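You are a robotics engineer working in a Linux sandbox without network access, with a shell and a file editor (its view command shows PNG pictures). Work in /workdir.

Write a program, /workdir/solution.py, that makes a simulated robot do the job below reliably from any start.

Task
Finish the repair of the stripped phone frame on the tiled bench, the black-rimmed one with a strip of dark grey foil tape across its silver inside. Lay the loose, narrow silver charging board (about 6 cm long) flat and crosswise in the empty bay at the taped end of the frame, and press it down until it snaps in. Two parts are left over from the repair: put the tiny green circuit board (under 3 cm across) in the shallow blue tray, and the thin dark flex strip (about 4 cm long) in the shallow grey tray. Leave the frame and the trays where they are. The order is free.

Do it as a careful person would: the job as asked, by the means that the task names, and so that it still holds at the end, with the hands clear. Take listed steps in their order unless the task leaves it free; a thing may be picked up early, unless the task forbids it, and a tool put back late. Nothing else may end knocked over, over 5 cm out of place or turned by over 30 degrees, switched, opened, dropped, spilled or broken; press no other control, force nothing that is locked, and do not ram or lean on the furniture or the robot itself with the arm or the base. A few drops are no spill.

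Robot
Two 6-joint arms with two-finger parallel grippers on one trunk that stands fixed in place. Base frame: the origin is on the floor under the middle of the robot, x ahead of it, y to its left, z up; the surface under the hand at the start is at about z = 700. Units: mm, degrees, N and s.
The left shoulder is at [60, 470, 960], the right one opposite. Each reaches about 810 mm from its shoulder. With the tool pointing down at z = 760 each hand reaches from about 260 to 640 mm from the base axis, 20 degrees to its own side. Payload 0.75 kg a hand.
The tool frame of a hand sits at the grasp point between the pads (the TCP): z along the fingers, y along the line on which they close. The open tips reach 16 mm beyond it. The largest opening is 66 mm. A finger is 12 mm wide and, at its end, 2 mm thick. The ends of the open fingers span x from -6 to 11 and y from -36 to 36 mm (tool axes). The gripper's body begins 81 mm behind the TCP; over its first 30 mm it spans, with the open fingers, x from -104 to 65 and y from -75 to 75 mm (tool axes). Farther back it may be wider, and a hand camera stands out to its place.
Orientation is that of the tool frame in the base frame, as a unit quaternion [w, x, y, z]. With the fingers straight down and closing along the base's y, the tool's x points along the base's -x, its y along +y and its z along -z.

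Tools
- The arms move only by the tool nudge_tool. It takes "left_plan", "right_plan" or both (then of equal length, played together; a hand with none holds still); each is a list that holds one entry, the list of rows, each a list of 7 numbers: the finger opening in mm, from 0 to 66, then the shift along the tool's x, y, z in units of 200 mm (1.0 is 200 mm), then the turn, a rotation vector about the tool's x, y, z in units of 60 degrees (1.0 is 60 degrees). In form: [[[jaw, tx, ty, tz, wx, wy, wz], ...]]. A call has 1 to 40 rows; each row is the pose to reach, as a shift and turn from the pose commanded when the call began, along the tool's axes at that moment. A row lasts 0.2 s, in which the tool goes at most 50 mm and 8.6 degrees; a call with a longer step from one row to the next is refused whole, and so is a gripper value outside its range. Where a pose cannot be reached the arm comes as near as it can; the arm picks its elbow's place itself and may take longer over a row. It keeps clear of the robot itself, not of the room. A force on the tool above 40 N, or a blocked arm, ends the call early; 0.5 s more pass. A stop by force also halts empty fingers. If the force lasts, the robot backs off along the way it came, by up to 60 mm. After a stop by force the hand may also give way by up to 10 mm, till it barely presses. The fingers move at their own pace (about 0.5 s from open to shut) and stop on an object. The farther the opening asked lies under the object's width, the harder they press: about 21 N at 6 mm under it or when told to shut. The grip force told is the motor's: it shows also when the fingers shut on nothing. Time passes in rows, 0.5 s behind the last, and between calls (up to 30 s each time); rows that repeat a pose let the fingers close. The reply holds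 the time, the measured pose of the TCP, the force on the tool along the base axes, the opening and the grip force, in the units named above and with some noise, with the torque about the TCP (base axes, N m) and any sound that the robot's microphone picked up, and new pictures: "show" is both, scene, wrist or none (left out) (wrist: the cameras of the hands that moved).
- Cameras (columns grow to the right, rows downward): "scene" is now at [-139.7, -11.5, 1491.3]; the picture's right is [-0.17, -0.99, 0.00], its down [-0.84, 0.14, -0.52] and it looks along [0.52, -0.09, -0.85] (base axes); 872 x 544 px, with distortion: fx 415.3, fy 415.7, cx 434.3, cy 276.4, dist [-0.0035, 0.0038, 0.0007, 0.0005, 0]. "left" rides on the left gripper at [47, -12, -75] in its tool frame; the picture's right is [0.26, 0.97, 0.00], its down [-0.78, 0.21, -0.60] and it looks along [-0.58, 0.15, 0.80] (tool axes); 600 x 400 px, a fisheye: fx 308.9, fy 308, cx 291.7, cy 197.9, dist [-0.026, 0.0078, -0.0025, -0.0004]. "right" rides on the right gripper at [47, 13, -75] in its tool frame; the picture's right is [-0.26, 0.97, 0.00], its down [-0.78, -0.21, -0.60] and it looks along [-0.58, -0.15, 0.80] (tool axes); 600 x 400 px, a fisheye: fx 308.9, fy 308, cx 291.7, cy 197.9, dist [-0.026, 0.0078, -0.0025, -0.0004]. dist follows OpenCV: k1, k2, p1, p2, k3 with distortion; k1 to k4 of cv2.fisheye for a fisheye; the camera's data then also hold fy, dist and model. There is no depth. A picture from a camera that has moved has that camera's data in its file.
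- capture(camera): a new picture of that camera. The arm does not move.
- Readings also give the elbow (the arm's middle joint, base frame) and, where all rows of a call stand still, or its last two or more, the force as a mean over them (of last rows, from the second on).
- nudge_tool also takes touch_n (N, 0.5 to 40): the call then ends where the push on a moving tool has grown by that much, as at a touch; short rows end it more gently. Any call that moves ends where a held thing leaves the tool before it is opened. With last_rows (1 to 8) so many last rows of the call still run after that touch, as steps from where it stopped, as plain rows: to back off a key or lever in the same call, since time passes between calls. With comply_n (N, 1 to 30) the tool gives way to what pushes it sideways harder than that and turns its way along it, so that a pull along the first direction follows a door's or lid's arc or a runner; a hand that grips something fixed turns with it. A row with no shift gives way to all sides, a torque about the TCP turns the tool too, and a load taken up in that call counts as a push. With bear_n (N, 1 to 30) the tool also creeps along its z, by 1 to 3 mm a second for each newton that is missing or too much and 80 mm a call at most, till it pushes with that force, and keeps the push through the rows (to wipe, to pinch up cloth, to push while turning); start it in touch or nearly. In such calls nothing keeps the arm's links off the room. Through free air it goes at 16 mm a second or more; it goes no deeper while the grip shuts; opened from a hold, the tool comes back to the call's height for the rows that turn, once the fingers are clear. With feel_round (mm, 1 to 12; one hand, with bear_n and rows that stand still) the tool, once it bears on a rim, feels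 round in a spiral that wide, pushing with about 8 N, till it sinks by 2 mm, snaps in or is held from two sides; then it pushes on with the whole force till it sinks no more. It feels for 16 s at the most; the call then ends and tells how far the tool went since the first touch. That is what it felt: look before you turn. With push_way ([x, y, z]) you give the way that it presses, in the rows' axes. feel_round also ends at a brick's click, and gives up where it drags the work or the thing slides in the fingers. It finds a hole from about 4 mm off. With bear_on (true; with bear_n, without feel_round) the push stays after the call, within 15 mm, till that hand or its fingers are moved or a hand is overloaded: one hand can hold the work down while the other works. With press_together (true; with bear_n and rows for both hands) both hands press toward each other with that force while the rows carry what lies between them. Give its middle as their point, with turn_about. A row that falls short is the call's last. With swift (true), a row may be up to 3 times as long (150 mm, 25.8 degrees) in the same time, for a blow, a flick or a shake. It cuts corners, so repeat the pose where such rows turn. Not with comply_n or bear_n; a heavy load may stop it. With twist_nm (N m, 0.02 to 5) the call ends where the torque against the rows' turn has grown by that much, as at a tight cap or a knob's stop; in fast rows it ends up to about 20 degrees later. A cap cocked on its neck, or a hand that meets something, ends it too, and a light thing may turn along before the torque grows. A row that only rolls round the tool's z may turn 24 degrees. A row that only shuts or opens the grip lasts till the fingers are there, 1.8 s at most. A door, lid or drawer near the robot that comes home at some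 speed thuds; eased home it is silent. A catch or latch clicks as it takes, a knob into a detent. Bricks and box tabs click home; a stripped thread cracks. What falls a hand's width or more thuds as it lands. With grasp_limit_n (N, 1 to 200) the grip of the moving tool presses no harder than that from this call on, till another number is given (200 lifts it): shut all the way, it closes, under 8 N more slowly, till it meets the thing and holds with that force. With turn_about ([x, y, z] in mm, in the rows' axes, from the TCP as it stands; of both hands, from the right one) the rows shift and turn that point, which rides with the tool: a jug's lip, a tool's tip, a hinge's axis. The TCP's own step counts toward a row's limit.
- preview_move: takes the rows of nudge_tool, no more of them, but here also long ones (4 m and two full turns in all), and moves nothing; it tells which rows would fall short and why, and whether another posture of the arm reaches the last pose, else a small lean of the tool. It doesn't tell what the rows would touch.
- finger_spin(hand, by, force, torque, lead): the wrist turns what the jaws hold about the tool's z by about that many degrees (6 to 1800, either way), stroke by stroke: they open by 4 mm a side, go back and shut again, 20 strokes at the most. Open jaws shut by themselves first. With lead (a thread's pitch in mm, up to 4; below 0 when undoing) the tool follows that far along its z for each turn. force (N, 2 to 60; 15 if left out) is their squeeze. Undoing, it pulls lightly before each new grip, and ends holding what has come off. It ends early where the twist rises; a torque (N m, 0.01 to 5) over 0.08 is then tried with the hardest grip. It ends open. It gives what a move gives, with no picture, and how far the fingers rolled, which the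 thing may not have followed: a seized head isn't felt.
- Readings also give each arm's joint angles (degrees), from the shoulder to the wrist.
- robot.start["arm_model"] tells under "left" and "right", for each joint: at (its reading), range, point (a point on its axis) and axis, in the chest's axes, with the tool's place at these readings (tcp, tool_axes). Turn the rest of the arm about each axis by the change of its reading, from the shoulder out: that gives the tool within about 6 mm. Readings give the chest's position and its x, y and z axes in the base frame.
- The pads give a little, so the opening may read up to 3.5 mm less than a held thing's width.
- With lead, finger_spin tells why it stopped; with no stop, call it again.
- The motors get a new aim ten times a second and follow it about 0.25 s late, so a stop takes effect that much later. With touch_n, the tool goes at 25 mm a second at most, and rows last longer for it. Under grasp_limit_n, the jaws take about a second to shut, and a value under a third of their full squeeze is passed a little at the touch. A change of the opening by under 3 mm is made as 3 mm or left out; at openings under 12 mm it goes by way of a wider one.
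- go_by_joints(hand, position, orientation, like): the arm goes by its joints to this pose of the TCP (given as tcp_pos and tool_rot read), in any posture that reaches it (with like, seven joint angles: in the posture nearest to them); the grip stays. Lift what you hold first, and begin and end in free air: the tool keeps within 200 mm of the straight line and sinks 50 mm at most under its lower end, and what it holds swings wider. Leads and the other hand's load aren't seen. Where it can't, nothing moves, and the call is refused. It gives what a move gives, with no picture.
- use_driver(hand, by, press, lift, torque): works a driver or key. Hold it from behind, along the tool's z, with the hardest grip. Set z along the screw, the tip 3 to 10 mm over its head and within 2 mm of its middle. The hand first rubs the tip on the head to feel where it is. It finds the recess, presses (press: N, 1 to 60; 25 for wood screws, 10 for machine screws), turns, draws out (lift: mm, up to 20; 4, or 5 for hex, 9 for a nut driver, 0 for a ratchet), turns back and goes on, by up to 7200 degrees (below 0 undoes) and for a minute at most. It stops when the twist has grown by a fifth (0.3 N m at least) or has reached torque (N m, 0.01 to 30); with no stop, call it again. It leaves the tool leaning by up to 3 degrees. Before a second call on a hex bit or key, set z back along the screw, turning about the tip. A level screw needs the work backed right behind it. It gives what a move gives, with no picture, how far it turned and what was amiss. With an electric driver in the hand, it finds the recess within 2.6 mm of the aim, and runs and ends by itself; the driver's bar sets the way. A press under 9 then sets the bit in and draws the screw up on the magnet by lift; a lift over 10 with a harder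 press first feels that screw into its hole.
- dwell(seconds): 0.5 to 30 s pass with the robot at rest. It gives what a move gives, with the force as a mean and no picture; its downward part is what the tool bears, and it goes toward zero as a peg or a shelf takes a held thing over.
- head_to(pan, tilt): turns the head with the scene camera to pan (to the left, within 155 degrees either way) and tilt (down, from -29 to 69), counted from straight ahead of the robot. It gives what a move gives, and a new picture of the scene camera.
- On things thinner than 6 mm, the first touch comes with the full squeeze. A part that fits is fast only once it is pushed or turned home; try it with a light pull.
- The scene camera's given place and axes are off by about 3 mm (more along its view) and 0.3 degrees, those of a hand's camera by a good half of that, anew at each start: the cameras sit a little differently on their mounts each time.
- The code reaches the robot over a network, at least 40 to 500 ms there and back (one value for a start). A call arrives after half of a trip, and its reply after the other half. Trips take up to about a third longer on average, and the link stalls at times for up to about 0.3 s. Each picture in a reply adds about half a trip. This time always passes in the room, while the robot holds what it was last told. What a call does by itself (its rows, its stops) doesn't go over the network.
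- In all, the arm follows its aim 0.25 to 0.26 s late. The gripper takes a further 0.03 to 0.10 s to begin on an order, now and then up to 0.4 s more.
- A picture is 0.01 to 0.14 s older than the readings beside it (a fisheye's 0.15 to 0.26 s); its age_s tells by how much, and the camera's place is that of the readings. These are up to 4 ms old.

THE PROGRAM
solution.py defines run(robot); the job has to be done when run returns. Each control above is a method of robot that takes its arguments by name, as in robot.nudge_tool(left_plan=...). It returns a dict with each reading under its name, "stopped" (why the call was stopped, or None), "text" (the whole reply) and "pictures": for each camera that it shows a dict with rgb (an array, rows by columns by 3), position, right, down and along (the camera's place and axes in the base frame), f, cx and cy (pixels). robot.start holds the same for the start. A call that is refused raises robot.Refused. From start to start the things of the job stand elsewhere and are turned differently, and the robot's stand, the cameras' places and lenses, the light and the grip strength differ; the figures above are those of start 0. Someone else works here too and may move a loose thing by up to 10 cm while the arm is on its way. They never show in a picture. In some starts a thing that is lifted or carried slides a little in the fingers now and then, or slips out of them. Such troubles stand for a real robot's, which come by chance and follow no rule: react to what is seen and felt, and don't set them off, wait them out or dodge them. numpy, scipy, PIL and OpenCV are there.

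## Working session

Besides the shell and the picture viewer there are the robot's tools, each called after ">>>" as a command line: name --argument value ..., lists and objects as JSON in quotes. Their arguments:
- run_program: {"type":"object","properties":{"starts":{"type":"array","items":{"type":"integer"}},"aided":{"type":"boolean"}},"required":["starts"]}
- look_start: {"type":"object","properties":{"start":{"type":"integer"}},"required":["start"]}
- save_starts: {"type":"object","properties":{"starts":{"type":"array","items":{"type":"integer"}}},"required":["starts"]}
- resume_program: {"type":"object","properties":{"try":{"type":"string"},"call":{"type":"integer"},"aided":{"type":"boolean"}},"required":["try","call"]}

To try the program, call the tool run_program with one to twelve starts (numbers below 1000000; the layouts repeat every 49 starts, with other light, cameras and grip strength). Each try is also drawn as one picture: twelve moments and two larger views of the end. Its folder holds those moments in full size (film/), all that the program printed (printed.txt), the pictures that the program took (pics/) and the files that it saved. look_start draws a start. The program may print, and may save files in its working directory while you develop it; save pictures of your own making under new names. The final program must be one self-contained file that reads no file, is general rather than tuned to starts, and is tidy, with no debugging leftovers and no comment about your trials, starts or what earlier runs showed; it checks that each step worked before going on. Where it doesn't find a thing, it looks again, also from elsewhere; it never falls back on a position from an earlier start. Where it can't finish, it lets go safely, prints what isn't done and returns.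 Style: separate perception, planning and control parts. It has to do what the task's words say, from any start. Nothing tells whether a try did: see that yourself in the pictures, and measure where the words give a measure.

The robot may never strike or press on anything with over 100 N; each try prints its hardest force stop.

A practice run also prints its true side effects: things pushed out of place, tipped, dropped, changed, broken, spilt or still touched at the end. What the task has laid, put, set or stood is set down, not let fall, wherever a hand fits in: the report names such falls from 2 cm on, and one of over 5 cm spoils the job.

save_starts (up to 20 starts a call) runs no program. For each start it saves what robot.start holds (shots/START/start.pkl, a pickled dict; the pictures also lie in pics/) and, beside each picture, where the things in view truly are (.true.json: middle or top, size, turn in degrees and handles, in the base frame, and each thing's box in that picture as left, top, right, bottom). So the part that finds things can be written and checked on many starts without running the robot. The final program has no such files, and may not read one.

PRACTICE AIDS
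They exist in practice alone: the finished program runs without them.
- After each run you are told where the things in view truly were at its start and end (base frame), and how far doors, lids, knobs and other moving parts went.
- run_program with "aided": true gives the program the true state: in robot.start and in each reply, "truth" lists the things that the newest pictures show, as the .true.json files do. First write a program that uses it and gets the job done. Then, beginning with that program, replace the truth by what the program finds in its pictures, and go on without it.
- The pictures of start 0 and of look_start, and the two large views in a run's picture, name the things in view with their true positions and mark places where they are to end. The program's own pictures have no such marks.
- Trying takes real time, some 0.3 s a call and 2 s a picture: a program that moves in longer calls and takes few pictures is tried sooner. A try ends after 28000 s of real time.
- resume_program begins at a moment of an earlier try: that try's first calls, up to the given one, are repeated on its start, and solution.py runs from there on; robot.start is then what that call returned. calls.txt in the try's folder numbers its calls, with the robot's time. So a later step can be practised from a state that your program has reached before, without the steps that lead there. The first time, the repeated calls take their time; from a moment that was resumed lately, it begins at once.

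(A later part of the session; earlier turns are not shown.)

```bash
cd /workdir; cat src/d_kin.py src/e_plan.py | head -c 29500
```

```text
# ------------------------------------------------------------------ planning

class Trouble(Exception):
    """A step did not work out."""


class Lost(Trouble):
    """A thing is not where it was."""

    def __init__(self, shape):
        super().__init__(f"the {shape.name} is not where it was")
        self.shape = shape


class Chain:
    """Kinematics of one arm, from its six moving joints to the fingertips."""

    MOVING = [0, 1, 3, 4, 5, 6]
    WRIST = 200.0   # from the wrist to the fingertips

    def __init__(self, side, start):
        model = start["arm_model"][side]
        chest, frame = np.array(start["chest position"]), np.array(start["chest axes"]).T
        self.home = np.array(model["at"])[self.MOVING]
        self.limits = np.array(model["range"], float)[self.MOVING]
        self.limits[4, 0] = 5.0   # in a straight wrist the joints swing wide for a small turn of the hand
        self.points = np.array(model["point"])[self.MOVING] @ frame.T + chest
        axes = np.array(model["axis"])[self.MOVING] @ frame.T
        self.axes = axes / np.linalg.norm(axes, axis=1, keepdims=True)
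        self.rot = Rotation.from_matrix(frame @ np.array(model["tool_axes"]).T).as_matrix()
        self.tip = frame @ model["tcp"] + chest + self.rot @ TIP
        self.shoulder = self.points[1]

    def links(self, joints):
        """Each joint's axis and a point on it, the fingertips' place and the tool's rotation."""
        rot, shift, axes, points = np.eye(3), np.zeros(3), [], []
        for axis, point, angle in zip(self.axes, self.points, joints - self.home):
            axes.append(rot @ axis)
            points.append(rot @ point + shift)
            step = turn(axis * angle)
            shift, rot = shift + rot @ (point - step @ point), rot @ step
        return np.array(axes), np.array(points), rot @ self.tip + shift, rot @ self.rot

    def forward(self, joints):
        """The fingertips' place, the tool's rotation, and their slopes per degree of each joint."""
        axes, points, tip, rot = self.links(joints)
        return tip, rot, np.vstack([np.radians(np.cross(axes, tip - points)).T, axes.T])

    def softness(self, joints):
        """How far each joint sags from its aim under the arm's weight, and how far it lags by friction."""
        axes, points, tip, _ = self.links(joints)
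        wrist, hand = (np.cross(end - points, -UP / 1000) for end in (points[4], tip))
        wrist, hand = (axes * wrist).sum(1), (axes * hand).sum(1)
        sag = wrist * [0, 1.33, 1.25, 0, 0, 0] + hand * [0, 1.8, 0, 2.5, 0.9, 0]
        return sag, np.abs(wrist) * [0, 1.46, 0.47, 0, 0, 0] + [0.12, 0.45, 0.28, 0.10, 0.11, 0.15]

    def step(self, joints, miss, moving):
        """The change of the moving joints that best makes up a small miss of the pose."""
        slopes = self.forward(joints)[2] * np.isin(range(6), moving)
        weighted = slopes.T * [1.0, 1.0, 1.0, 0.4, 0.4, 0.7]
        return np.linalg.solve(weighted @ slopes + 0.2 * np.eye(6), weighted @ miss)

    def inverse(self, tip, rot, seed):
        """The joint angles next to seed that reach the pose, or None."""
        joints = np.array(seed, float)
        for _ in range(40):
            at, facing, slopes = self.forward(joints)
            miss = np.r_[tip - at, turn_vector(rot @ facing.T)]
            if np.abs(miss).max() < 2e-3:
                return joints
            step = np.linalg.solve(slopes.T @ slopes + 1e-3 * np.eye(6), slopes.T @ miss)
            joints += step * min(1.0, 15 / np.abs(step).max())
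        return None

    def posture(self, tip, rot):
        """The elbow-up joint angles for a pose with the fingers roughly down, or None."""
        at, facing, _ = self.forward(self.home)
        bearing = [np.degrees(np.arctan2(*(point - self.shoulder)[1::-1])) for point in (at, tip)]
        seed = np.array([self.home[0] + self.axes[0, 2] * wrap(bearing[1] - bearing[0]), 40, 90, 0, 50, 0])
        facing = self.forward(seed)[1]
        seed[5] = np.sign(self.axes[5] @ self.rot[:, 2]) * np.degrees(
            np.arctan2(rot[:, 0] @ facing[:, 1], rot[:, 0] @ facing[:, 0]))
        joints = self.inverse(tip, rot, seed)
        if joints is not None:
            joints[5] = wrap(joints[5])
        return joints

    def straight(self, joints, tip, rot, pace=16.0):
        """Joint angles along the fingertips' straight way to a pose, the given ones first."""
        goal = self.posture(tip, rot)
        if goal is None:
            raise Trouble("a pose is out of the arm's reach")
        start, facing, _ = self.forward(joints)
        count = int(max(np.linalg.norm(tip - start) / pace, np.abs(goal - joints)[3:].max() / 5.0,
                        np.linalg.norm(turn_vector(rot @ facing.T)) / 5.0)) + 1
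        way = [joints]
        for part in np.arange(1, count + 1) / count:
            blend = joints + part * (goal - joints)
            exact = self.inverse(start + part * (tip - start), self.forward(blend)[1], blend)
            way.append(blend if exact is None else exact)
        return np.array(way)

    def rows(self, joints, others):
        """How many rows it takes from one set of joint angles to another."""
        (tip, rot, _), (to_tip, to_rot, _) = self.forward(joints), self.forward(others)
        return 1 + int(max(np.linalg.norm(to_tip - tip) / 40, np.linalg.norm(turn_vector(to_rot @ rot.T)) / 7.5))

    def stretch(self, tip, rot):
        """The distance from the shoulder to the wrist."""
        return np.linalg.norm(tip - self.WRIST * rot[:, 2] - self.shoulder)

    def spare(self, tip, rot):
        """How many degrees the joint nearest to a limit has left in a pose; negative out of reach."""
        joints = self.posture(tip, rot)
        return -1.0 if joints is None else min((joints - self.limits[:, 0]).min(), (self.limits[:, 1] - joints).min())


@dataclass(frozen=True)
class Grip:
    """A way to pinch a thing, in its own frame: where the fingers stand, the hand's heading,
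    the width and the height of what lies between them, and by how much they open wider than that."""
    x: float
    y: float
    z: float
    yaw: float
    width: float
    depth: float
    cost: float = 0.0
    flip_cost: float = 0.0
    play: float = 9.0


@dataclass(frozen=True)
class Cage:
    """A loose grip that turns a thin part on the bench: the fingers' gap, and the degrees by which the part lags."""
    grip: Grip
    gap: float
    lag: float

    def mirrored(self):
        return Cage(replace(self.grip, y=-self.grip.y, yaw=-self.grip.yaw), self.gap, self.lag)


@dataclass(frozen=True)
class Overhang:
    """How a thin part lies to be taken over the bench's edge, with its own x pointing out.

    Its origin stays inside the edge by inside, give or take slack, and its heading, which repeats after period,
    is off by skew at most. The fingers pass the edge at margin. The cages turn it to the left and to the right.
    """
    inside: float
    slack: float
    period: float
    skew: float
    margin: float
    left: Cage
    right: Cage

    def mirrored(self):
        return replace(self, left=self.right.mirrored(), right=self.left.mirrored())


GRIPS = {STRIP: [Grip(0.0, 0.0, 0.0, -0.5, 5.8, 1.3)],
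         STRIP_BACK: [Grip(0.0, 0.0, 0.0, 0.5, 5.8, 1.3)],
         STRIP_ON_EDGE: [Grip(0.0, 0.0, 1.5, 0.0, 0.8, 4.0)],
         GREEN: [Grip(5.1, -1.3, 0.0, 0.0, 22.6, 1.2), Grip(-1.1, -1.5, 0.0, 90.0, 26.9, 1.2, 0.5)],
         GREEN_BACK: [Grip(5.1, 1.3, 0.0, 0.0, 22.6, 1.2), Grip(-1.1, 1.5, 0.0, 90.0, 26.9, 1.2, 0.5)],
         BOARD: [Grip(0.0, 4.0, 1.3, 90.0, 8.2, 2.7, flip_cost=20.0, play=6.5),   # flipped, the fingers hide the frame
                 Grip(0.0, 4.0, 1.3, 0.0, 7.0, 2.7, 10.0, play=6.5)]}
STRIP_CAGE = Cage(GRIPS[STRIP][0], 10.5, 18.5)
OVERHANGS = {STRIP: Overhang(9.0, 2.5, 180.0, 10.0, 1.5, STRIP_CAGE, STRIP_CAGE),
             GREEN: Overhang(5.2, 1.5, 360.0, 8.0, 0.8, Cage(Grip(3.5, -1.3, 0.0, 0.0, 22.6, 1.2), 25.5, 13.0),
                             Cage(Grip(-1.1, -4.0, 0.0, 90.0, 26.9, 1.2), 28.8, 15.0))}
OVERHANGS.update({STRIP_BACK: OVERHANGS[STRIP].mirrored(), GREEN_BACK: OVERHANGS[GREEN].mirrored()})
BOARD_ENDS = [[Grip(24.5 * end, 0.0, 1.25, 90.0, 0.0, 2.0, flip_cost=6.0), Grip(22.5 * end, 0.0, 1.25, 0.0, 0.0, 2.7, 2.0)]
              for end in (-1, 1)]
BAY = (-62.5, -0.1, 1.5)   # the middle of the bay's floor, in the frame's own axes
BITE = 3.0                 # how far under the bench's top the fingers reach beside its edge
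FINGER_TAPER = 19.0        # degrees by which a finger's narrow side slants
TRAY_FLOOR = 2.0
MAX_STRETCH = 588.0
RELAY_COST = 5.0           # of laying a part down on the way and taking it afresh
STAND_PLACE = Place(STAND, 0.0, 0.0, 0.0)


@dataclass(frozen=True)
class Hold:
    """Which arm takes a thing by which grip, how the hand is turned to it and how far it leans."""
    side: str
    grip: Grip
    flip: float
    lean: float

    @property
    def jaw(self):
        return self.grip.width + self.grip.play

    def pose(self, place):
        """The fingertips' place and the tool's rotation when the thing lies at place."""
        grip, yaw, lean = self.grip, place.yaw + self.grip.yaw + self.flip, np.radians(self.lean)
        ahead = np.sign(lean) * max(0.0, TIP_HALF * np.cos(lean) - grip.depth / max(2 * np.tan(abs(lean)), 1e-3))
        return place.point(grip.x, grip.y, grip.z + tip_drop(self.lean)) + ahead * heading(yaw), hand_rotation(yaw, self.lean)


@dataclass(frozen=True)
class Shove:
    """One move of a thin part on the bench: turned by sweep between fingers gap apart, or dragged under shut ones."""
    hold: Hold
    goal: Place
    gap: float = 0.0
    sweep: float = 0.0


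def hand_points(jaw):
    """Points on the outside of the hand, in the tool's axes from the fingertips; the last three are its camera's."""
    fingers = [(x, side * (jaw / 2 + out), -back) for side in (1, -1)
               for back, half, thick in ((0, 5, 2), (8, 7, 6), (16, 9, 10), (24, 12, 13), (50, 22, 23), (80, 34, 33))
               for x in (-half, half) for out in (0, thick)]
    body = [(x, y, -97) for x in (-32, 25) for y in (-75, -25, 25, 75)]
    body += [(x, y, -100) for x in (-110, -70) for y in (-40, 0, 40)] + [(63, y, -90) for y in (-30, 0, 30)]
    return np.array(fingers + body, float)


class World:
    """Where things were last seen, and the room that they leave."""

    def __init__(self):
        self.places, self.cans = {}, []
        self.edge = None   # the x of the bench's front edge
        self.tried = []    # the holds that were tried, each with the place of its thing

    def note(self, place):
        self.places[place.shape.thing] = place

    def is_free(self, place):
        """Whether a thing can lie level at a place: a small one not on the frame, nor on a tray's wall."""
        if place.shape in LARGE:
            return True
        gaps = [self.places[tray].clearance(place.origin) for tray in TRAYS if tray in self.places]
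        return self.frame_gap(place) > (1 if place.shape is BOARD else -4) and all(gap > 2 or gap < -8 and place.z > BENCH_Z for gap in gaps)

    def frame_gap(self, place):
        """How far a small thing lies from the frame; negative where it overlaps it."""
        corners = place.shape.corners() @ yawed(place.yaw).T + place.origin
        points = np.linspace(corners, np.roll(corners, 2, 0), 6)
        return self.places[FRAME].clearance(points).min() if FRAME in self.places else np.inf

    def others(self, *ignore):
        return [place for place in (*self.places.values(), *self.cans) if place.shape.thing not in ignore]

    def room(self, points, ignore=()):
        """The least distance from points to anything but the bench."""
        gaps = []
        for place in (STAND_PLACE, *self.others()):
            if place.shape.thing not in ignore:
                level = place.clearance(points)
                if place.shape in TRAYS:
                    level = np.abs(level + 6) - 6
                gaps.append(np.maximum(level, points[:, 2] - place.z - place.shape.height))
        return float(np.min(gaps, initial=1000.0))

    def strain(self, chain, hold, place, ignore):
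        """What speaks against a hold at a place: a stretched arm and little room; infinite if it cannot be."""
        tip, rot = hold.pose(place)
        stretch = max(chain.stretch(tip + lift * UP, rot) for lift in (0, 40))
        if stretch > MAX_STRETCH:
            return np.inf
        room = self.room(tip + hand_points(hold.jaw + 6) @ rot.T, ignore)
        return np.inf if room < -2 else (max(0, stretch - 535) / 22) ** 2 + (max(0, 15 - room) / 5) ** 2

    def distrust(self, hold, place):
        """What speaks against a hold because one like it has been tried on a thing that still lies there."""
        return sum(7.0 * np.exp(-abs(hold.lean - other.lean) / 25) for other, there in self.tried
                   if other == replace(hold, lean=other.lean) and is_near(place, there, 12, 12))

    def slides_free(self, start, end):
        """Whether a part can slide straight from one place to another without nearing anything."""
        way = np.linspace(start.origin, end.origin, 2 + int(distance(start, end) / 12))
        points = way[:, None] + start.shape.corners()[::2] @ yawed(start.yaw).T
        gaps = [other.clearance(points).min(1) for other in self.others(start.shape.thing)]
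        return all(gap.min() >= min(10.0, gap[0] - 0.5) for gap in gaps)

    def elbow_room(self, place):
        """How far a part could turn freely at a place, in mm beyond its own radius."""
        gaps = [other.clearance(place.origin) for other in self.others(place.shape.thing)]
        return min(gaps + [place.x - self.edge]) - place.shape.radius


def cheapest_first(options):
    """Those of the options (cost, ...) that are possible at all, sorted by cost."""
    return sorted((option for option in options if option[0] < np.inf), key=lambda option: option[0])


def plan_holds(world, chains, place, grips, ignore):
    """Every hold that the arms can take on a thing at place, as (cost, hold), the cheapest first."""
    options = []
    for side, grip, flip, lean in product(chains, grips, (0.0, 180.0), range(-40, 41, 5)):
        hold = Hold(side, grip, flip, lean)
        cost = grip.cost + grip.flip_cost * flip / 180 + (lean / 12) ** 2 + world.distrust(hold, place)
        cost += world.strain(chains[side], hold, place, ignore)
        if cost < np.inf and (spare := chains[side].spare(*hold.pose(place))) > 6:
            options.append((cost + 20 / spare, hold))
    return cheapest_first(options)


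def plan_transfer(world, chains, place, goals, ignore):
    """The best way to take a thing from place to one of the goals (cost, place), as (cost, hold, goal)."""
    best, ignore = (np.inf, None, None), (place.shape.thing, *ignore)
    for cost, hold in plan_holds(world, chains, place, GRIPS[place.shape], ignore):
        if cost < best[0]:
            more, goal = plan_goal(world, chains[hold.side], hold, place, goals, ignore)
            best = min(best, (cost + more, hold, goal), key=lambda option: option[0])
    return best


def plan_goal(world, chain, hold, place, goals, ignore):
    """The cheapest of the goals for a thing that is held so and comes from place, as (cost, goal)."""
    options = [(cost + world.strain(chain, hold, goal, ignore) + abs(wrap(goal.yaw - place.yaw)) / 180, goal) for cost, goal in goals]
    for cost, goal in cheapest_first(options):
        if (spare := chain.spare(*hold.pose(goal))) > 6:
            return cost + 20 / spare, goal
    return np.inf, None


def tray_goals(part, tray):
    """Places for a part well inside a tray; the middle costs least."""
    return [(np.hypot(x / 50, y / 25) ** 2, Place(part, *tray.point(x, y)[:2], yaw, tray.z + TRAY_FLOOR))
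            for x, y, yaw in product((-40, 0, 40), (-15, 0, 15), range(0, 360, 30))]


def relay_goals(world, chains, part, goals, ignore):
    """Free places amid the bench from which a part can be taken on to the cheapest of the goals."""
    holds = plan_holds(world, chains, cheapest_first(goals)[0][1], GRIPS[part], (part, *ignore))[:6]
    relays = []
    for x, y in product(world.edge + np.array([70, 110, 150, 190]), range(-200, 201, 40)):
        if world.elbow_room(Place(part, x, y, 0.0)) > 20:
            for place in (Place(part, x, y, yaw) for yaw in range(0, 360, 30)):
                relays += [(cost + world.strain(chains[hold.side], hold, place, (part,)), place, hold) for cost, hold in holds]
    return [(cost, place) for cost, place, hold in cheapest_first(relays)[:200] if chains[hold.side].spare(*hold.pose(place)) > 20]


def bay_place(frame):
    """Where the charging board belongs: crosswise in the bay, its socket toward the frame's end."""
    x, y, z = frame.point(*BAY)
    return Place(BOARD, x, y, frame.yaw + 90.0, z)


def plan_press(world, chains, board, grips, miss):
    """The hold for pressing one end of the charging board, and the same hold on the bare bench next to it.

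    miss(side, tip, rot) tells how far that hand is from a pose now.
    """
    options = []
    for cost, hold in plan_holds(world, chains, board, grips, (BOARD, FRAME)):
        way = miss(hold.side, *hold.pose(board))
        for x, y in ((np.sign(hold.grip.x) * 49.0, 0.0), (hold.grip.x, 26.0), (0.0, 26.0)):
            beside = replace(hold, grip=replace(hold.grip, x=x, y=y, z=BENCH_Z - board.z))
            options.append((cost + np.linalg.norm(way[:3]) / 50 + np.linalg.norm(way[3:]) / 10 + np.hypot(x - hold.grip.x, y) / 30
                            + world.strain(chains[hold.side], beside, board, (BOARD, FRAME)), hold, beside))
    if not cheapest_first(options):
        raise Trouble("neither hand reaches the end of the charging board")
    return cheapest_first(options)[0][1:]


def plan_travel(world, chain, joints, tip, rot, height, points, ignore):
    """The corners of a way to a pose, crossing at the lowest height from height on that leaves room for points."""
    start, facing, _ = chain.forward(joints)
    for level in BENCH_Z + np.array([rise for rise in (14, 22, 35, 50, 70, 100, 145, 200) if rise >= height]):
        corners = [(np.r_[start[:2], max(start[2], level)], facing), (np.r_[tip[:2], max(tip[2], level)], rot)]
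        begin = chain.posture(*corners[0])
        poses = map(chain.forward, chain.straight(joints if begin is None else begin, *corners[1]))
        if all(world.room(at + points @ turned.T, ignore) > 8 for at, turned, _ in poses):
            break
    return corners + [(tip, rot)]


def plan_view(world, chain, spot, heights):
    """A pose from which the hand's camera shows the bench around spot."""
    yaw = np.degrees(np.arctan2(*(spot - chain.shoulder)[1::-1]))
    views = product(enumerate((0.45, 0.9, 1.35, 1.8, 0.0, -0.45)), heights)
    for (_, back), height in sorted(views, key=lambda view: 35 * view[0][0] + view[1]):
        tip, rot = np.r_[spot[:2], BENCH_Z + height] - back * min(height, 90) * heading(yaw), hand_rotation(yaw)
        if chain.stretch(tip, rot) < 560 and world.room(tip + hand_points(66.0) @ rot.T) > 8 and chain.spare(tip, rot) > 6:
            return tip, rot
    return np.array([380.0, np.clip(spot[1], -260, 260), BENCH_Z + 200]), hand_rotation(0)


class EdgePlanner:
    """Plans, one step at a time, how a thin part is turned, slid over the bench's edge and taken there.

    Such a part shoots out of fingers that pinch it on the bench. Beside the edge they reach under it.
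    """

    def __init__(self, world, chains, side, tray):
        self.world, self.chains, self.side, self.tray = world, chains, side, tray
        self.lean = -12.0
        self.extra_lag = 0.0

    def choose_lean(self, read_pose):
        """Take the least lean that keeps the hand off the robot's stand, both truly and by its readings."""
        place, body = Place(STRIP, self.world.edge, 0.0, 180.0), hand_points(0.0)[-3:]
        for self.lean in np.arange(-12.0, -39.5, -1.0):
            pose = self.bite(place).pose(place)
            if all(STAND_PLACE.clearance(tip + body @ rot.T).min() > 0 for tip, rot in (pose, read_pose(*pose))):
                break

    @property
    def waiting_x(self):
        """Where a part waits while the hand looks at it and at the edge together."""
        return self.world.edge + 30.0 - self.lean / 2

    def is_near(self, place):
        return place.x < self.waiting_x + 15

    def view(self, place):
        """The pose from which the hand's camera shows the edge and a part near it."""
        x = self.world.edge + np.clip(place.x - self.world.edge, 12.0, 22.0)
        return np.array([x, place.y, BENCH_Z + 16]), hand_rotation(0.0, self.lean)

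    def fingertip(self, place, side, yaw, lean):
        """The hold in which shut fingertips, heading yaw, bear on a part a little inward of its middle."""
        return Hold(side, Grip(3.5 * heading(place.yaw)[0], 0.0, place.shape.height, -place.yaw, 0.0, 0.0), yaw, lean)

    def bite(self, place):
        """The hold on a part that juts over the edge."""
        grip, edge = GRIPS[place.shape][0], self.world.edge
        middle = place.point(0.0, grip.y)
        x = edge - BITE * np.tan(np.radians(FINGER_TAPER - self.lean)) - OVERHANGS[place.shape].margin
        y = middle[1] + (edge - 3.0 - middle[0]) * np.tan(np.radians(place.yaw + grip.yaw))
        return Hold(self.side, Grip(*place.local([x, y, BENCH_Z - BITE]), -place.yaw, grip.width, 0.0), 0.0, self.lean)

    def stations(self, place):
        """The places at which a part can wait to be slid over the edge, with their costs."""
        chain, part, options = self.chains[self.side], place.shape.thing, []
        tray = self.world.places[self.tray]
        for y in place.y + np.arange(-300, 301, 10):
            station, brink = (Place(place.shape, x, y, 180.0) for x in (self.waiting_x, self.world.edge + 5))
            way = np.linspace(station.origin, tray.origin, 20)
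            crossed = min([other.clearance(way).min() for other in self.world.others(part, self.tray)] + [30.0])
            cost = ((30 - crossed) / 30) ** 2 + distance(station, tray) / 300 + (max(0.0, abs(y) - 270) / 30) ** 2
            cost += sum(self.world.strain(chain, self.bite(brink), at, (part, STAND)) for at in (station, brink))
            if abs(y) < 330 and self.world.elbow_room(station) > 8:
                options.append((cost, replace(station, yaw=place.yaw)))
        return cheapest_first(options)

    def reachable(self, options):
        """The shove of the cheapest of the options (cost, shove, places) that keeps the joints off their limits, or None."""
        for _, shove, places in cheapest_first(options):
            if all(self.chains[shove.hold.side].spare(*shove.hold.pose(place)) > 8 for place in places):
                return shove
        return None

    def effort(self, hold, places):
        strains = (self.world.strain(self.chains[hold.side], hold, place, (place.shape.thing,)) for place in places)
        return max(strains) + 3.0 * (hold.side != self.side)

    def turning(self, place, angle):
        """How to turn a part between loose fingers, by as much of angle as one stroke allows; None if not here."""
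        if self.world.elbow_room(place) < 12:
            return None
        cage, options = OVERHANGS[place.shape].left if angle > 0 else OVERHANGS[place.shape].right, []
        for side, flip, stroke in product(self.chains, (0.0, 180.0), {np.clip(angle, -most, most) for most in (180.0, 90.0, 45.0)}):
            hold, sweep = Hold(side, cage.grip, flip, 0.0), stroke + np.sign(angle) * (cage.lag + self.extra_lag)
            tip, rot = hold.pose(place)
            pivot = tip - rot @ TIP
            *places, goal = (Place(place.shape, *(pivot + yawed(part) @ (place.origin - pivot))[:2], place.yaw + part)
                             for part in [*np.linspace(0.0, sweep, 2 + int(abs(sweep) / 10)), stroke])
            options.append((self.effort(hold, places) + abs(angle - stroke) / 10, Shove(hold, goal, cage.gap, sweep), places))
        return self.reachable(option for option in options if option[0] < 20)

    def dragging(self, place, goals):
        """How to drag a part to the best of the goals (cost, place), or to a corner on the way there."""
        def ways(start, ends):
            return cheapest_first((cost + distance(start, end) / 150, end) for cost, end in ends if self.world.slides_free(start, end))

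        ends = ways(place, goals)
        if not ends:
            corners = [replace(place, x=place.x + x, y=place.y + y) for x, y in product(range(-160, 161, 32), repeat=2)]
            onward = [(ways(corner, goals[:12]), corner) for corner in corners if self.world.elbow_room(corner) > 8]
            ends = ways(place, [(rest[0][0] if rest else 10 + corner.x / 50, corner) for rest, corner in onward])
        for _, end in ends[:6]:
            places = [Place(place.shape, *at[:2], place.yaw) for at in np.linspace(place.origin, end.origin, 5)]
            holds = [self.fingertip(place, *how) for how in product(self.chains, range(-180, 180, 30), (-12, -24, -33, 12, 24, 33))]
            step = self.reachable((self.effort(hold, places) + abs(hold.flip) / 60 + (hold.lean / 16) ** 2 + (hold.lean > 0),
                                   Shove(hold, end), places) for hold in holds)
            if step:
                return step
        raise Trouble(f"the {place.shape.name} cannot be slid clear")

    def turning_spots(self, place, angle):
        """Some places near a part at which it can be turned, with their costs."""
        spots = [replace(place, x=x, y=y) for x, y in product(max(305.0, self.world.edge + 55) + np.array([0, 30, 60]), range(-320, 321, 30))]
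        spots = cheapest_first((distance(place, spot) / 150 + max(0.0, 50 - self.world.elbow_room(spot)) / 20, spot)
                               for spot in spots if distance(place, spot) > 12 and self.world.elbow_room(spot) > 20)
        return [(cost, spot) for cost, spot in spots[:12] if self.turning(spot, angle)]

    def learn(self, before, shove, after):
        """Sweep farther from now on if a part has lagged so much behind the fingers that it hardly turned."""
        stroke = wrap(shove.goal.yaw - before.yaw)
        short = np.sign(stroke) * wrap(shove.goal.yaw - after.yaw, 180.0)
        if shove.gap and (max(4.0, 0.45 * abs(stroke)) < short < 25 or short < -4):
            self.extra_lag = np.clip(self.extra_lag + short, 0.0, 25.0)

    def next_step(self, place, fussy):
        """The next shove, or None once the part is ready to be taken.

        While fussy, a part that can be turned where it lies is set squarer than it has to be.
        """
        overhang = OVERHANGS[place.shape]
        skew = wrap(180.0 - place.yaw, overhang.period)
        if abs(skew) > overhang.skew * (0.5 if fussy and not self.is_near(place) else 1.0):
            step = self.turning(place, skew)
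            if step or abs(skew) > overhang.skew:
                return step or self.dragging(place, self.turning_spots(place, skew))
        stations = self.stations(place)
        if not stations:
            raise Trouble("there is no room at the bench's edge")
        if not (self.is_near(place) and any(abs(station.y - place.y) < 1 for cost, station in stations if cost < stations[0][0] + 3)):
            return self.dragging(place, stations)
        excess = place.x - self.world.edge - overhang.inside
        if abs(excess) < overhang.slack:
            return None
        return Shove(self.fingertip(place, self.side, 0.0, self.lean), replace(place, x=place.x - excess + 8.0 * (excess > 15)))


def plan_side(chains, tray):
    """The arm that is nearer to a tray."""
    return min(chains, key=lambda side: np.linalg.norm(chains[side].shoulder - tray.origin))
```

```bash
cd /workdir; cat src/d_kin.py src/e_plan.py | tail -c +29501; cat src/f_control.py
```

```text
# ------------------------------------------------------------------ control

BASE, SHOULDER, WRIST = 0, 1, (3, 4, 5)   # which of the moving joints


class Arm:
    """One arm, moved so that it ends where it is meant to in spite of its soft, sticky joints.

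    Each joint only follows once its aim leads by LAG. A move adds that lead in the direction of
    travel and takes it away again at the end, so that the arm rests without creeping.
    """

    GIVE = np.array([0.28, 0.38, 0.24, 1.0, 0.5, 1.5])      # degrees per N m

    def __init__(self, robot, side):
        self.robot, self.side = robot, side
        self.chain, self.eye = Chain(side, robot.start), HandEye(side, robot.start)
        self.jaw, self.snaps = 66.0, 0
        self.read(robot.start)
        self.aim = self.joints.copy()

    def read(self, reply):
        self.reply = reply
        tcp, self.read_rot = tool_reading(reply, self.side)
        self.read_tip = tcp + self.read_rot @ TIP
        told = np.array(reply[self.side + "_joint angles"])[Chain.MOVING]
        exact = self.chain.inverse(self.read_tip, self.read_rot, told)
        self.joints = told if exact is None else exact
        self.gap, self.squeeze = reply[self.side + "_finger_gap"], reply[self.side + "_finger_force"]
        heard = str(reply.get("heard"))
        self.snaps += heard.count("snap") - heard.count("pop")
        self.force = np.array(reply.get(self.side + "_mean force") or reply[self.side + "_force"], float)

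    @property
    def tip(self):
        return self.eye.true_pose(self.read_tip, self.read_rot)[0]

    @property
    def rot(self):
        return self.eye.true_pose(self.read_tip, self.read_rot)[1]

    def engage(self):
        """Command the pose that the arm stands in, so that the aims from here on are known exactly."""
        self.aim = self.joints.copy()
        tip, rot, _ = self.chain.forward(self.aim)
        x, y, z, w = Rotation.from_matrix(rot).as_quat().tolist()
        self.read(self.robot.go_by_joints(hand=self.side, position=(tip - rot @ TIP).tolist(), orientation=[w, x, y, z],
                                          like=list(self.reply[self.side + "_joint angles"])))

    def play(self, aims, show=False, **options):
        """Send one row for each set of joint aims, and more rows between those that lie far apart."""
        steps = zip([self.aim, *aims], aims)
        aims = [aim for old, new in steps for aim in np.linspace(old, new, 1 + self.chain.rows(old, new))[1:]]
        while aims:
            tip, rot, _ = self.chain.forward(self.aim)
            rows = []
            for aim in aims[:40]:
                to_tip, to_rot, _ = self.chain.forward(aim)
                shift, spin = rot.T @ (to_tip - to_rot @ TIP - tip + rot @ TIP), turn_vector(rot.T @ to_rot)
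                if np.linalg.norm(spin) > 160:
                    break
                rows.append([float(self.jaw), *(shift / 200).tolist(), *(spin / 60).tolist()])
            self.aim, aims = aims[len(rows) - 1], aims[len(rows):]
            if show and not aims:
                options["show"] = "wrist"
            self.read(self.robot.nudge_tool(**{self.side + "_plan": [rows]}, **options))
            stop = self.reply["stopped"]
            if stop:
                self.engage()
                raise Trouble(f"the {self.side} arm was stopped: {stop}")

    def route(self, tip, rot, pace):
        return self.chain.straight(self.joints, *self.eye.read_pose(tip, rot), pace)

    def leads(self, way):
        """The aims that take the joints along a way, the lead first."""
        steps = np.diff(way, axis=0)
        sense = np.clip(steps * len(steps) / 0.06, -1, 1)
        aims = []
        for joints, share in zip(way, [0.8 * sense[0], *sense]):
            sag, lag = self.chain.softness(joints)
            aims.append(joints - sag + share * lag)
        return aims

    def resting(self, joints):
        return joints - self.chain.softness(joints)[0]

    def move(self, tip, rot, pace=16.0):
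        """Go straight to a pose, pace mm in each row, and rest there."""
        way = self.route(tip, rot, pace)
        aims = self.leads(way)
        self.play(aims + [aims[-1]] * 3 + [self.resting(way[-1])])
        trace("move", self.side, tip, "miss", self.tip - tip)

    def miss(self, tip, rot):
        return np.r_[tip - self.tip, turn_vector(rot @ self.rot.T)]

    def is_at(self, tip, rot, within, height):
        """Whether the hand misses a pose by less than so many mm sideways and degrees, and less than height upward."""
        miss = np.abs(self.miss(tip, rot))
        return np.hypot(*miss[:2]) < within and miss[2] < height and (miss[3:] < within + np.array([0.8, 0.8, 0.2])).all()

    def leading(self, step, share=1.0):
        """The aims that make the joints take a small step."""
        sag, lag = self.chain.softness(self.joints + step)
        return self.joints + step - sag + share * lag * np.clip(step / 0.06, -1, 1)

    def settle(self, tip, rot, within, height):
        """Edge toward a nearby pose till the hand is there, making up for what each step falls short."""
        share, last, extra = np.full(6, 0.75), np.zeros(6), np.zeros(6)
        for attempt in range(8):
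            if self.is_at(tip, rot, within, height):
                break
            step = self.chain.step(self.joints, self.miss(tip, rot), range(6))
            stuck, goal = np.abs(step) > 0.6 * np.abs(last), self.joints + step
            share, last = np.where(step * last > 0, np.minimum(share + 0.1 * stuck, 1.2), 0.75), step
            self.play([self.leading(step, share) + extra] * 6 + [self.resting(goal) + extra / 2])
            extra = (0.6 * extra + 0.5 * (goal - self.joints)) * np.isin(range(6), (BASE, *WRIST))
        trace("settled", attempt, self.miss(tip, rot))

    def lower(self, tip, rot):
        """Let the hand down toward a pose in short steps, the wrist keeping it in line, till something bears it."""
        top, stalls = self.tip[2], 0
        for count in range(12):
            miss, height = self.miss(tip, rot), self.tip[2]
            if miss[2] > -0.5 or stalls == 2:
                break
            step = self.chain.step(self.joints, np.r_[miss[:2], max(miss[2], -1.4), miss[3:]], (SHOULDER, *WRIST))
            aim = self.leading(step, 0.85)
            if count:
                aim[SHOULDER] = self.aim[SHOULDER] + step[SHOULDER]
            self.play([aim] * 3)
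            stalls = stalls + 1 if top - 1 > self.tip[2] > height - 0.3 else 0
            trace("lower", self.miss(tip, rot))

    def pushing(self, joints, force):
        """The aims with which the arm pushes straight down with so many N."""
        torques = np.degrees(self.chain.forward(joints)[2][:3].T @ (-force * UP)) / 1000
        return self.resting(joints) + self.GIVE * torques

    def touch_down(self, tip, rot, pace=2.0):
        """Go slowly to a pose just under a surface, and lean on it lightly."""
        way = self.route(tip, rot, pace)
        aims = self.leads(way)
        self.play(aims + [aims[-1]] * 2 + [self.pushing(way[-1], 2.5)] * 3)

    def slide(self, tip, rot, force):
        """Move over the surface under the fingertips while bearing on it, and creep on till friction lets them arrive."""
        goal, ahead = np.r_[tip[:2], self.tip[2] - 1.5], tip[:2] - self.tip[:2]
        way = self.route(goal, rot, 3.0)
        sense = np.clip((way[-1] - way[0]) / 0.2, -1, 1)
        aims = [self.pushing(joints, force) + sense * self.chain.softness(joints)[1] for joints in way]
        self.play([self.pushing(self.joints, force)] * 2 + aims + [aims[-1]] * 2)
        for _ in range(10):
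            miss = tip[:2] - self.tip[:2]
            trace("creep", miss, self.tip[2])
            if np.linalg.norm(ahead) < 1.5 or miss @ ahead < 0.5 * np.linalg.norm(ahead):
                break
            step = np.r_[miss * min(0.85, 6.0 / np.linalg.norm(miss)), np.zeros(4)]
            self.play([self.aim + np.linalg.solve(self.chain.forward(self.joints)[2], step)] * 3)
        self.play([self.pushing(self.joints, force / 2)] * 2)

    def twist(self, angle):
        """Turn the upright hand with its last joint alone, while the fingertips bear lightly on the bench."""
        roll = np.eye(6)[5] * np.sign(self.chain.links(self.joints)[0][5] @ UP)
        aim = self.pushing(self.joints, 2.5)
        self.play([aim + roll * part for part in np.linspace(0.0, angle, 2 + int(abs(angle) / 5))] + [aim + roll * angle])

    def press(self, limit):
        """Push straight down on what the fingertips touch, ever harder till it snaps or limit is read, and ease off."""
        joints, snaps, force = self.joints, self.snaps, 3.0
        while self.snaps <= snaps and self.force[2] < limit - 2 and force < limit + 8:
            more = min(7.0, 0.8 * (limit - self.force[2]))
            self.play([self.pushing(joints, force + more * share) for share in (0.35, 0.7, 1.0, 1.0, 1.0)])
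            force += more
            trace("press", force, self.force, self.tip[2], tr(self))
        self.play([self.pushing(self.joints, part) for part in [*np.arange(force - 6, 3.0, -6.0), 2.5, 2.5]])

    def grip(self, jaw):
        self.jaw = jaw
        self.play([self.aim] * 4)

    def pinch(self, width, squeeze):
        """Close on a low thing in two stages, bearing down so that the fingertips stay at its foot."""
        for jaw in (width + 3.3, max(0.0, width - squeeze)):
            self.play([self.pushing(self.joints, 7.0)] * 3)
            trace("pinch", self.tip[2])
            self.grip(jaw)
        self.play([self.pushing(self.joints, 2.5)] * 2)

    def rise(self, height, pace=4.0):
        self.move(self.tip + height * UP, self.rot, pace)

    def look(self):
        self.play([self.aim], show=True)
        return self.eye.picture(self.reply)
```

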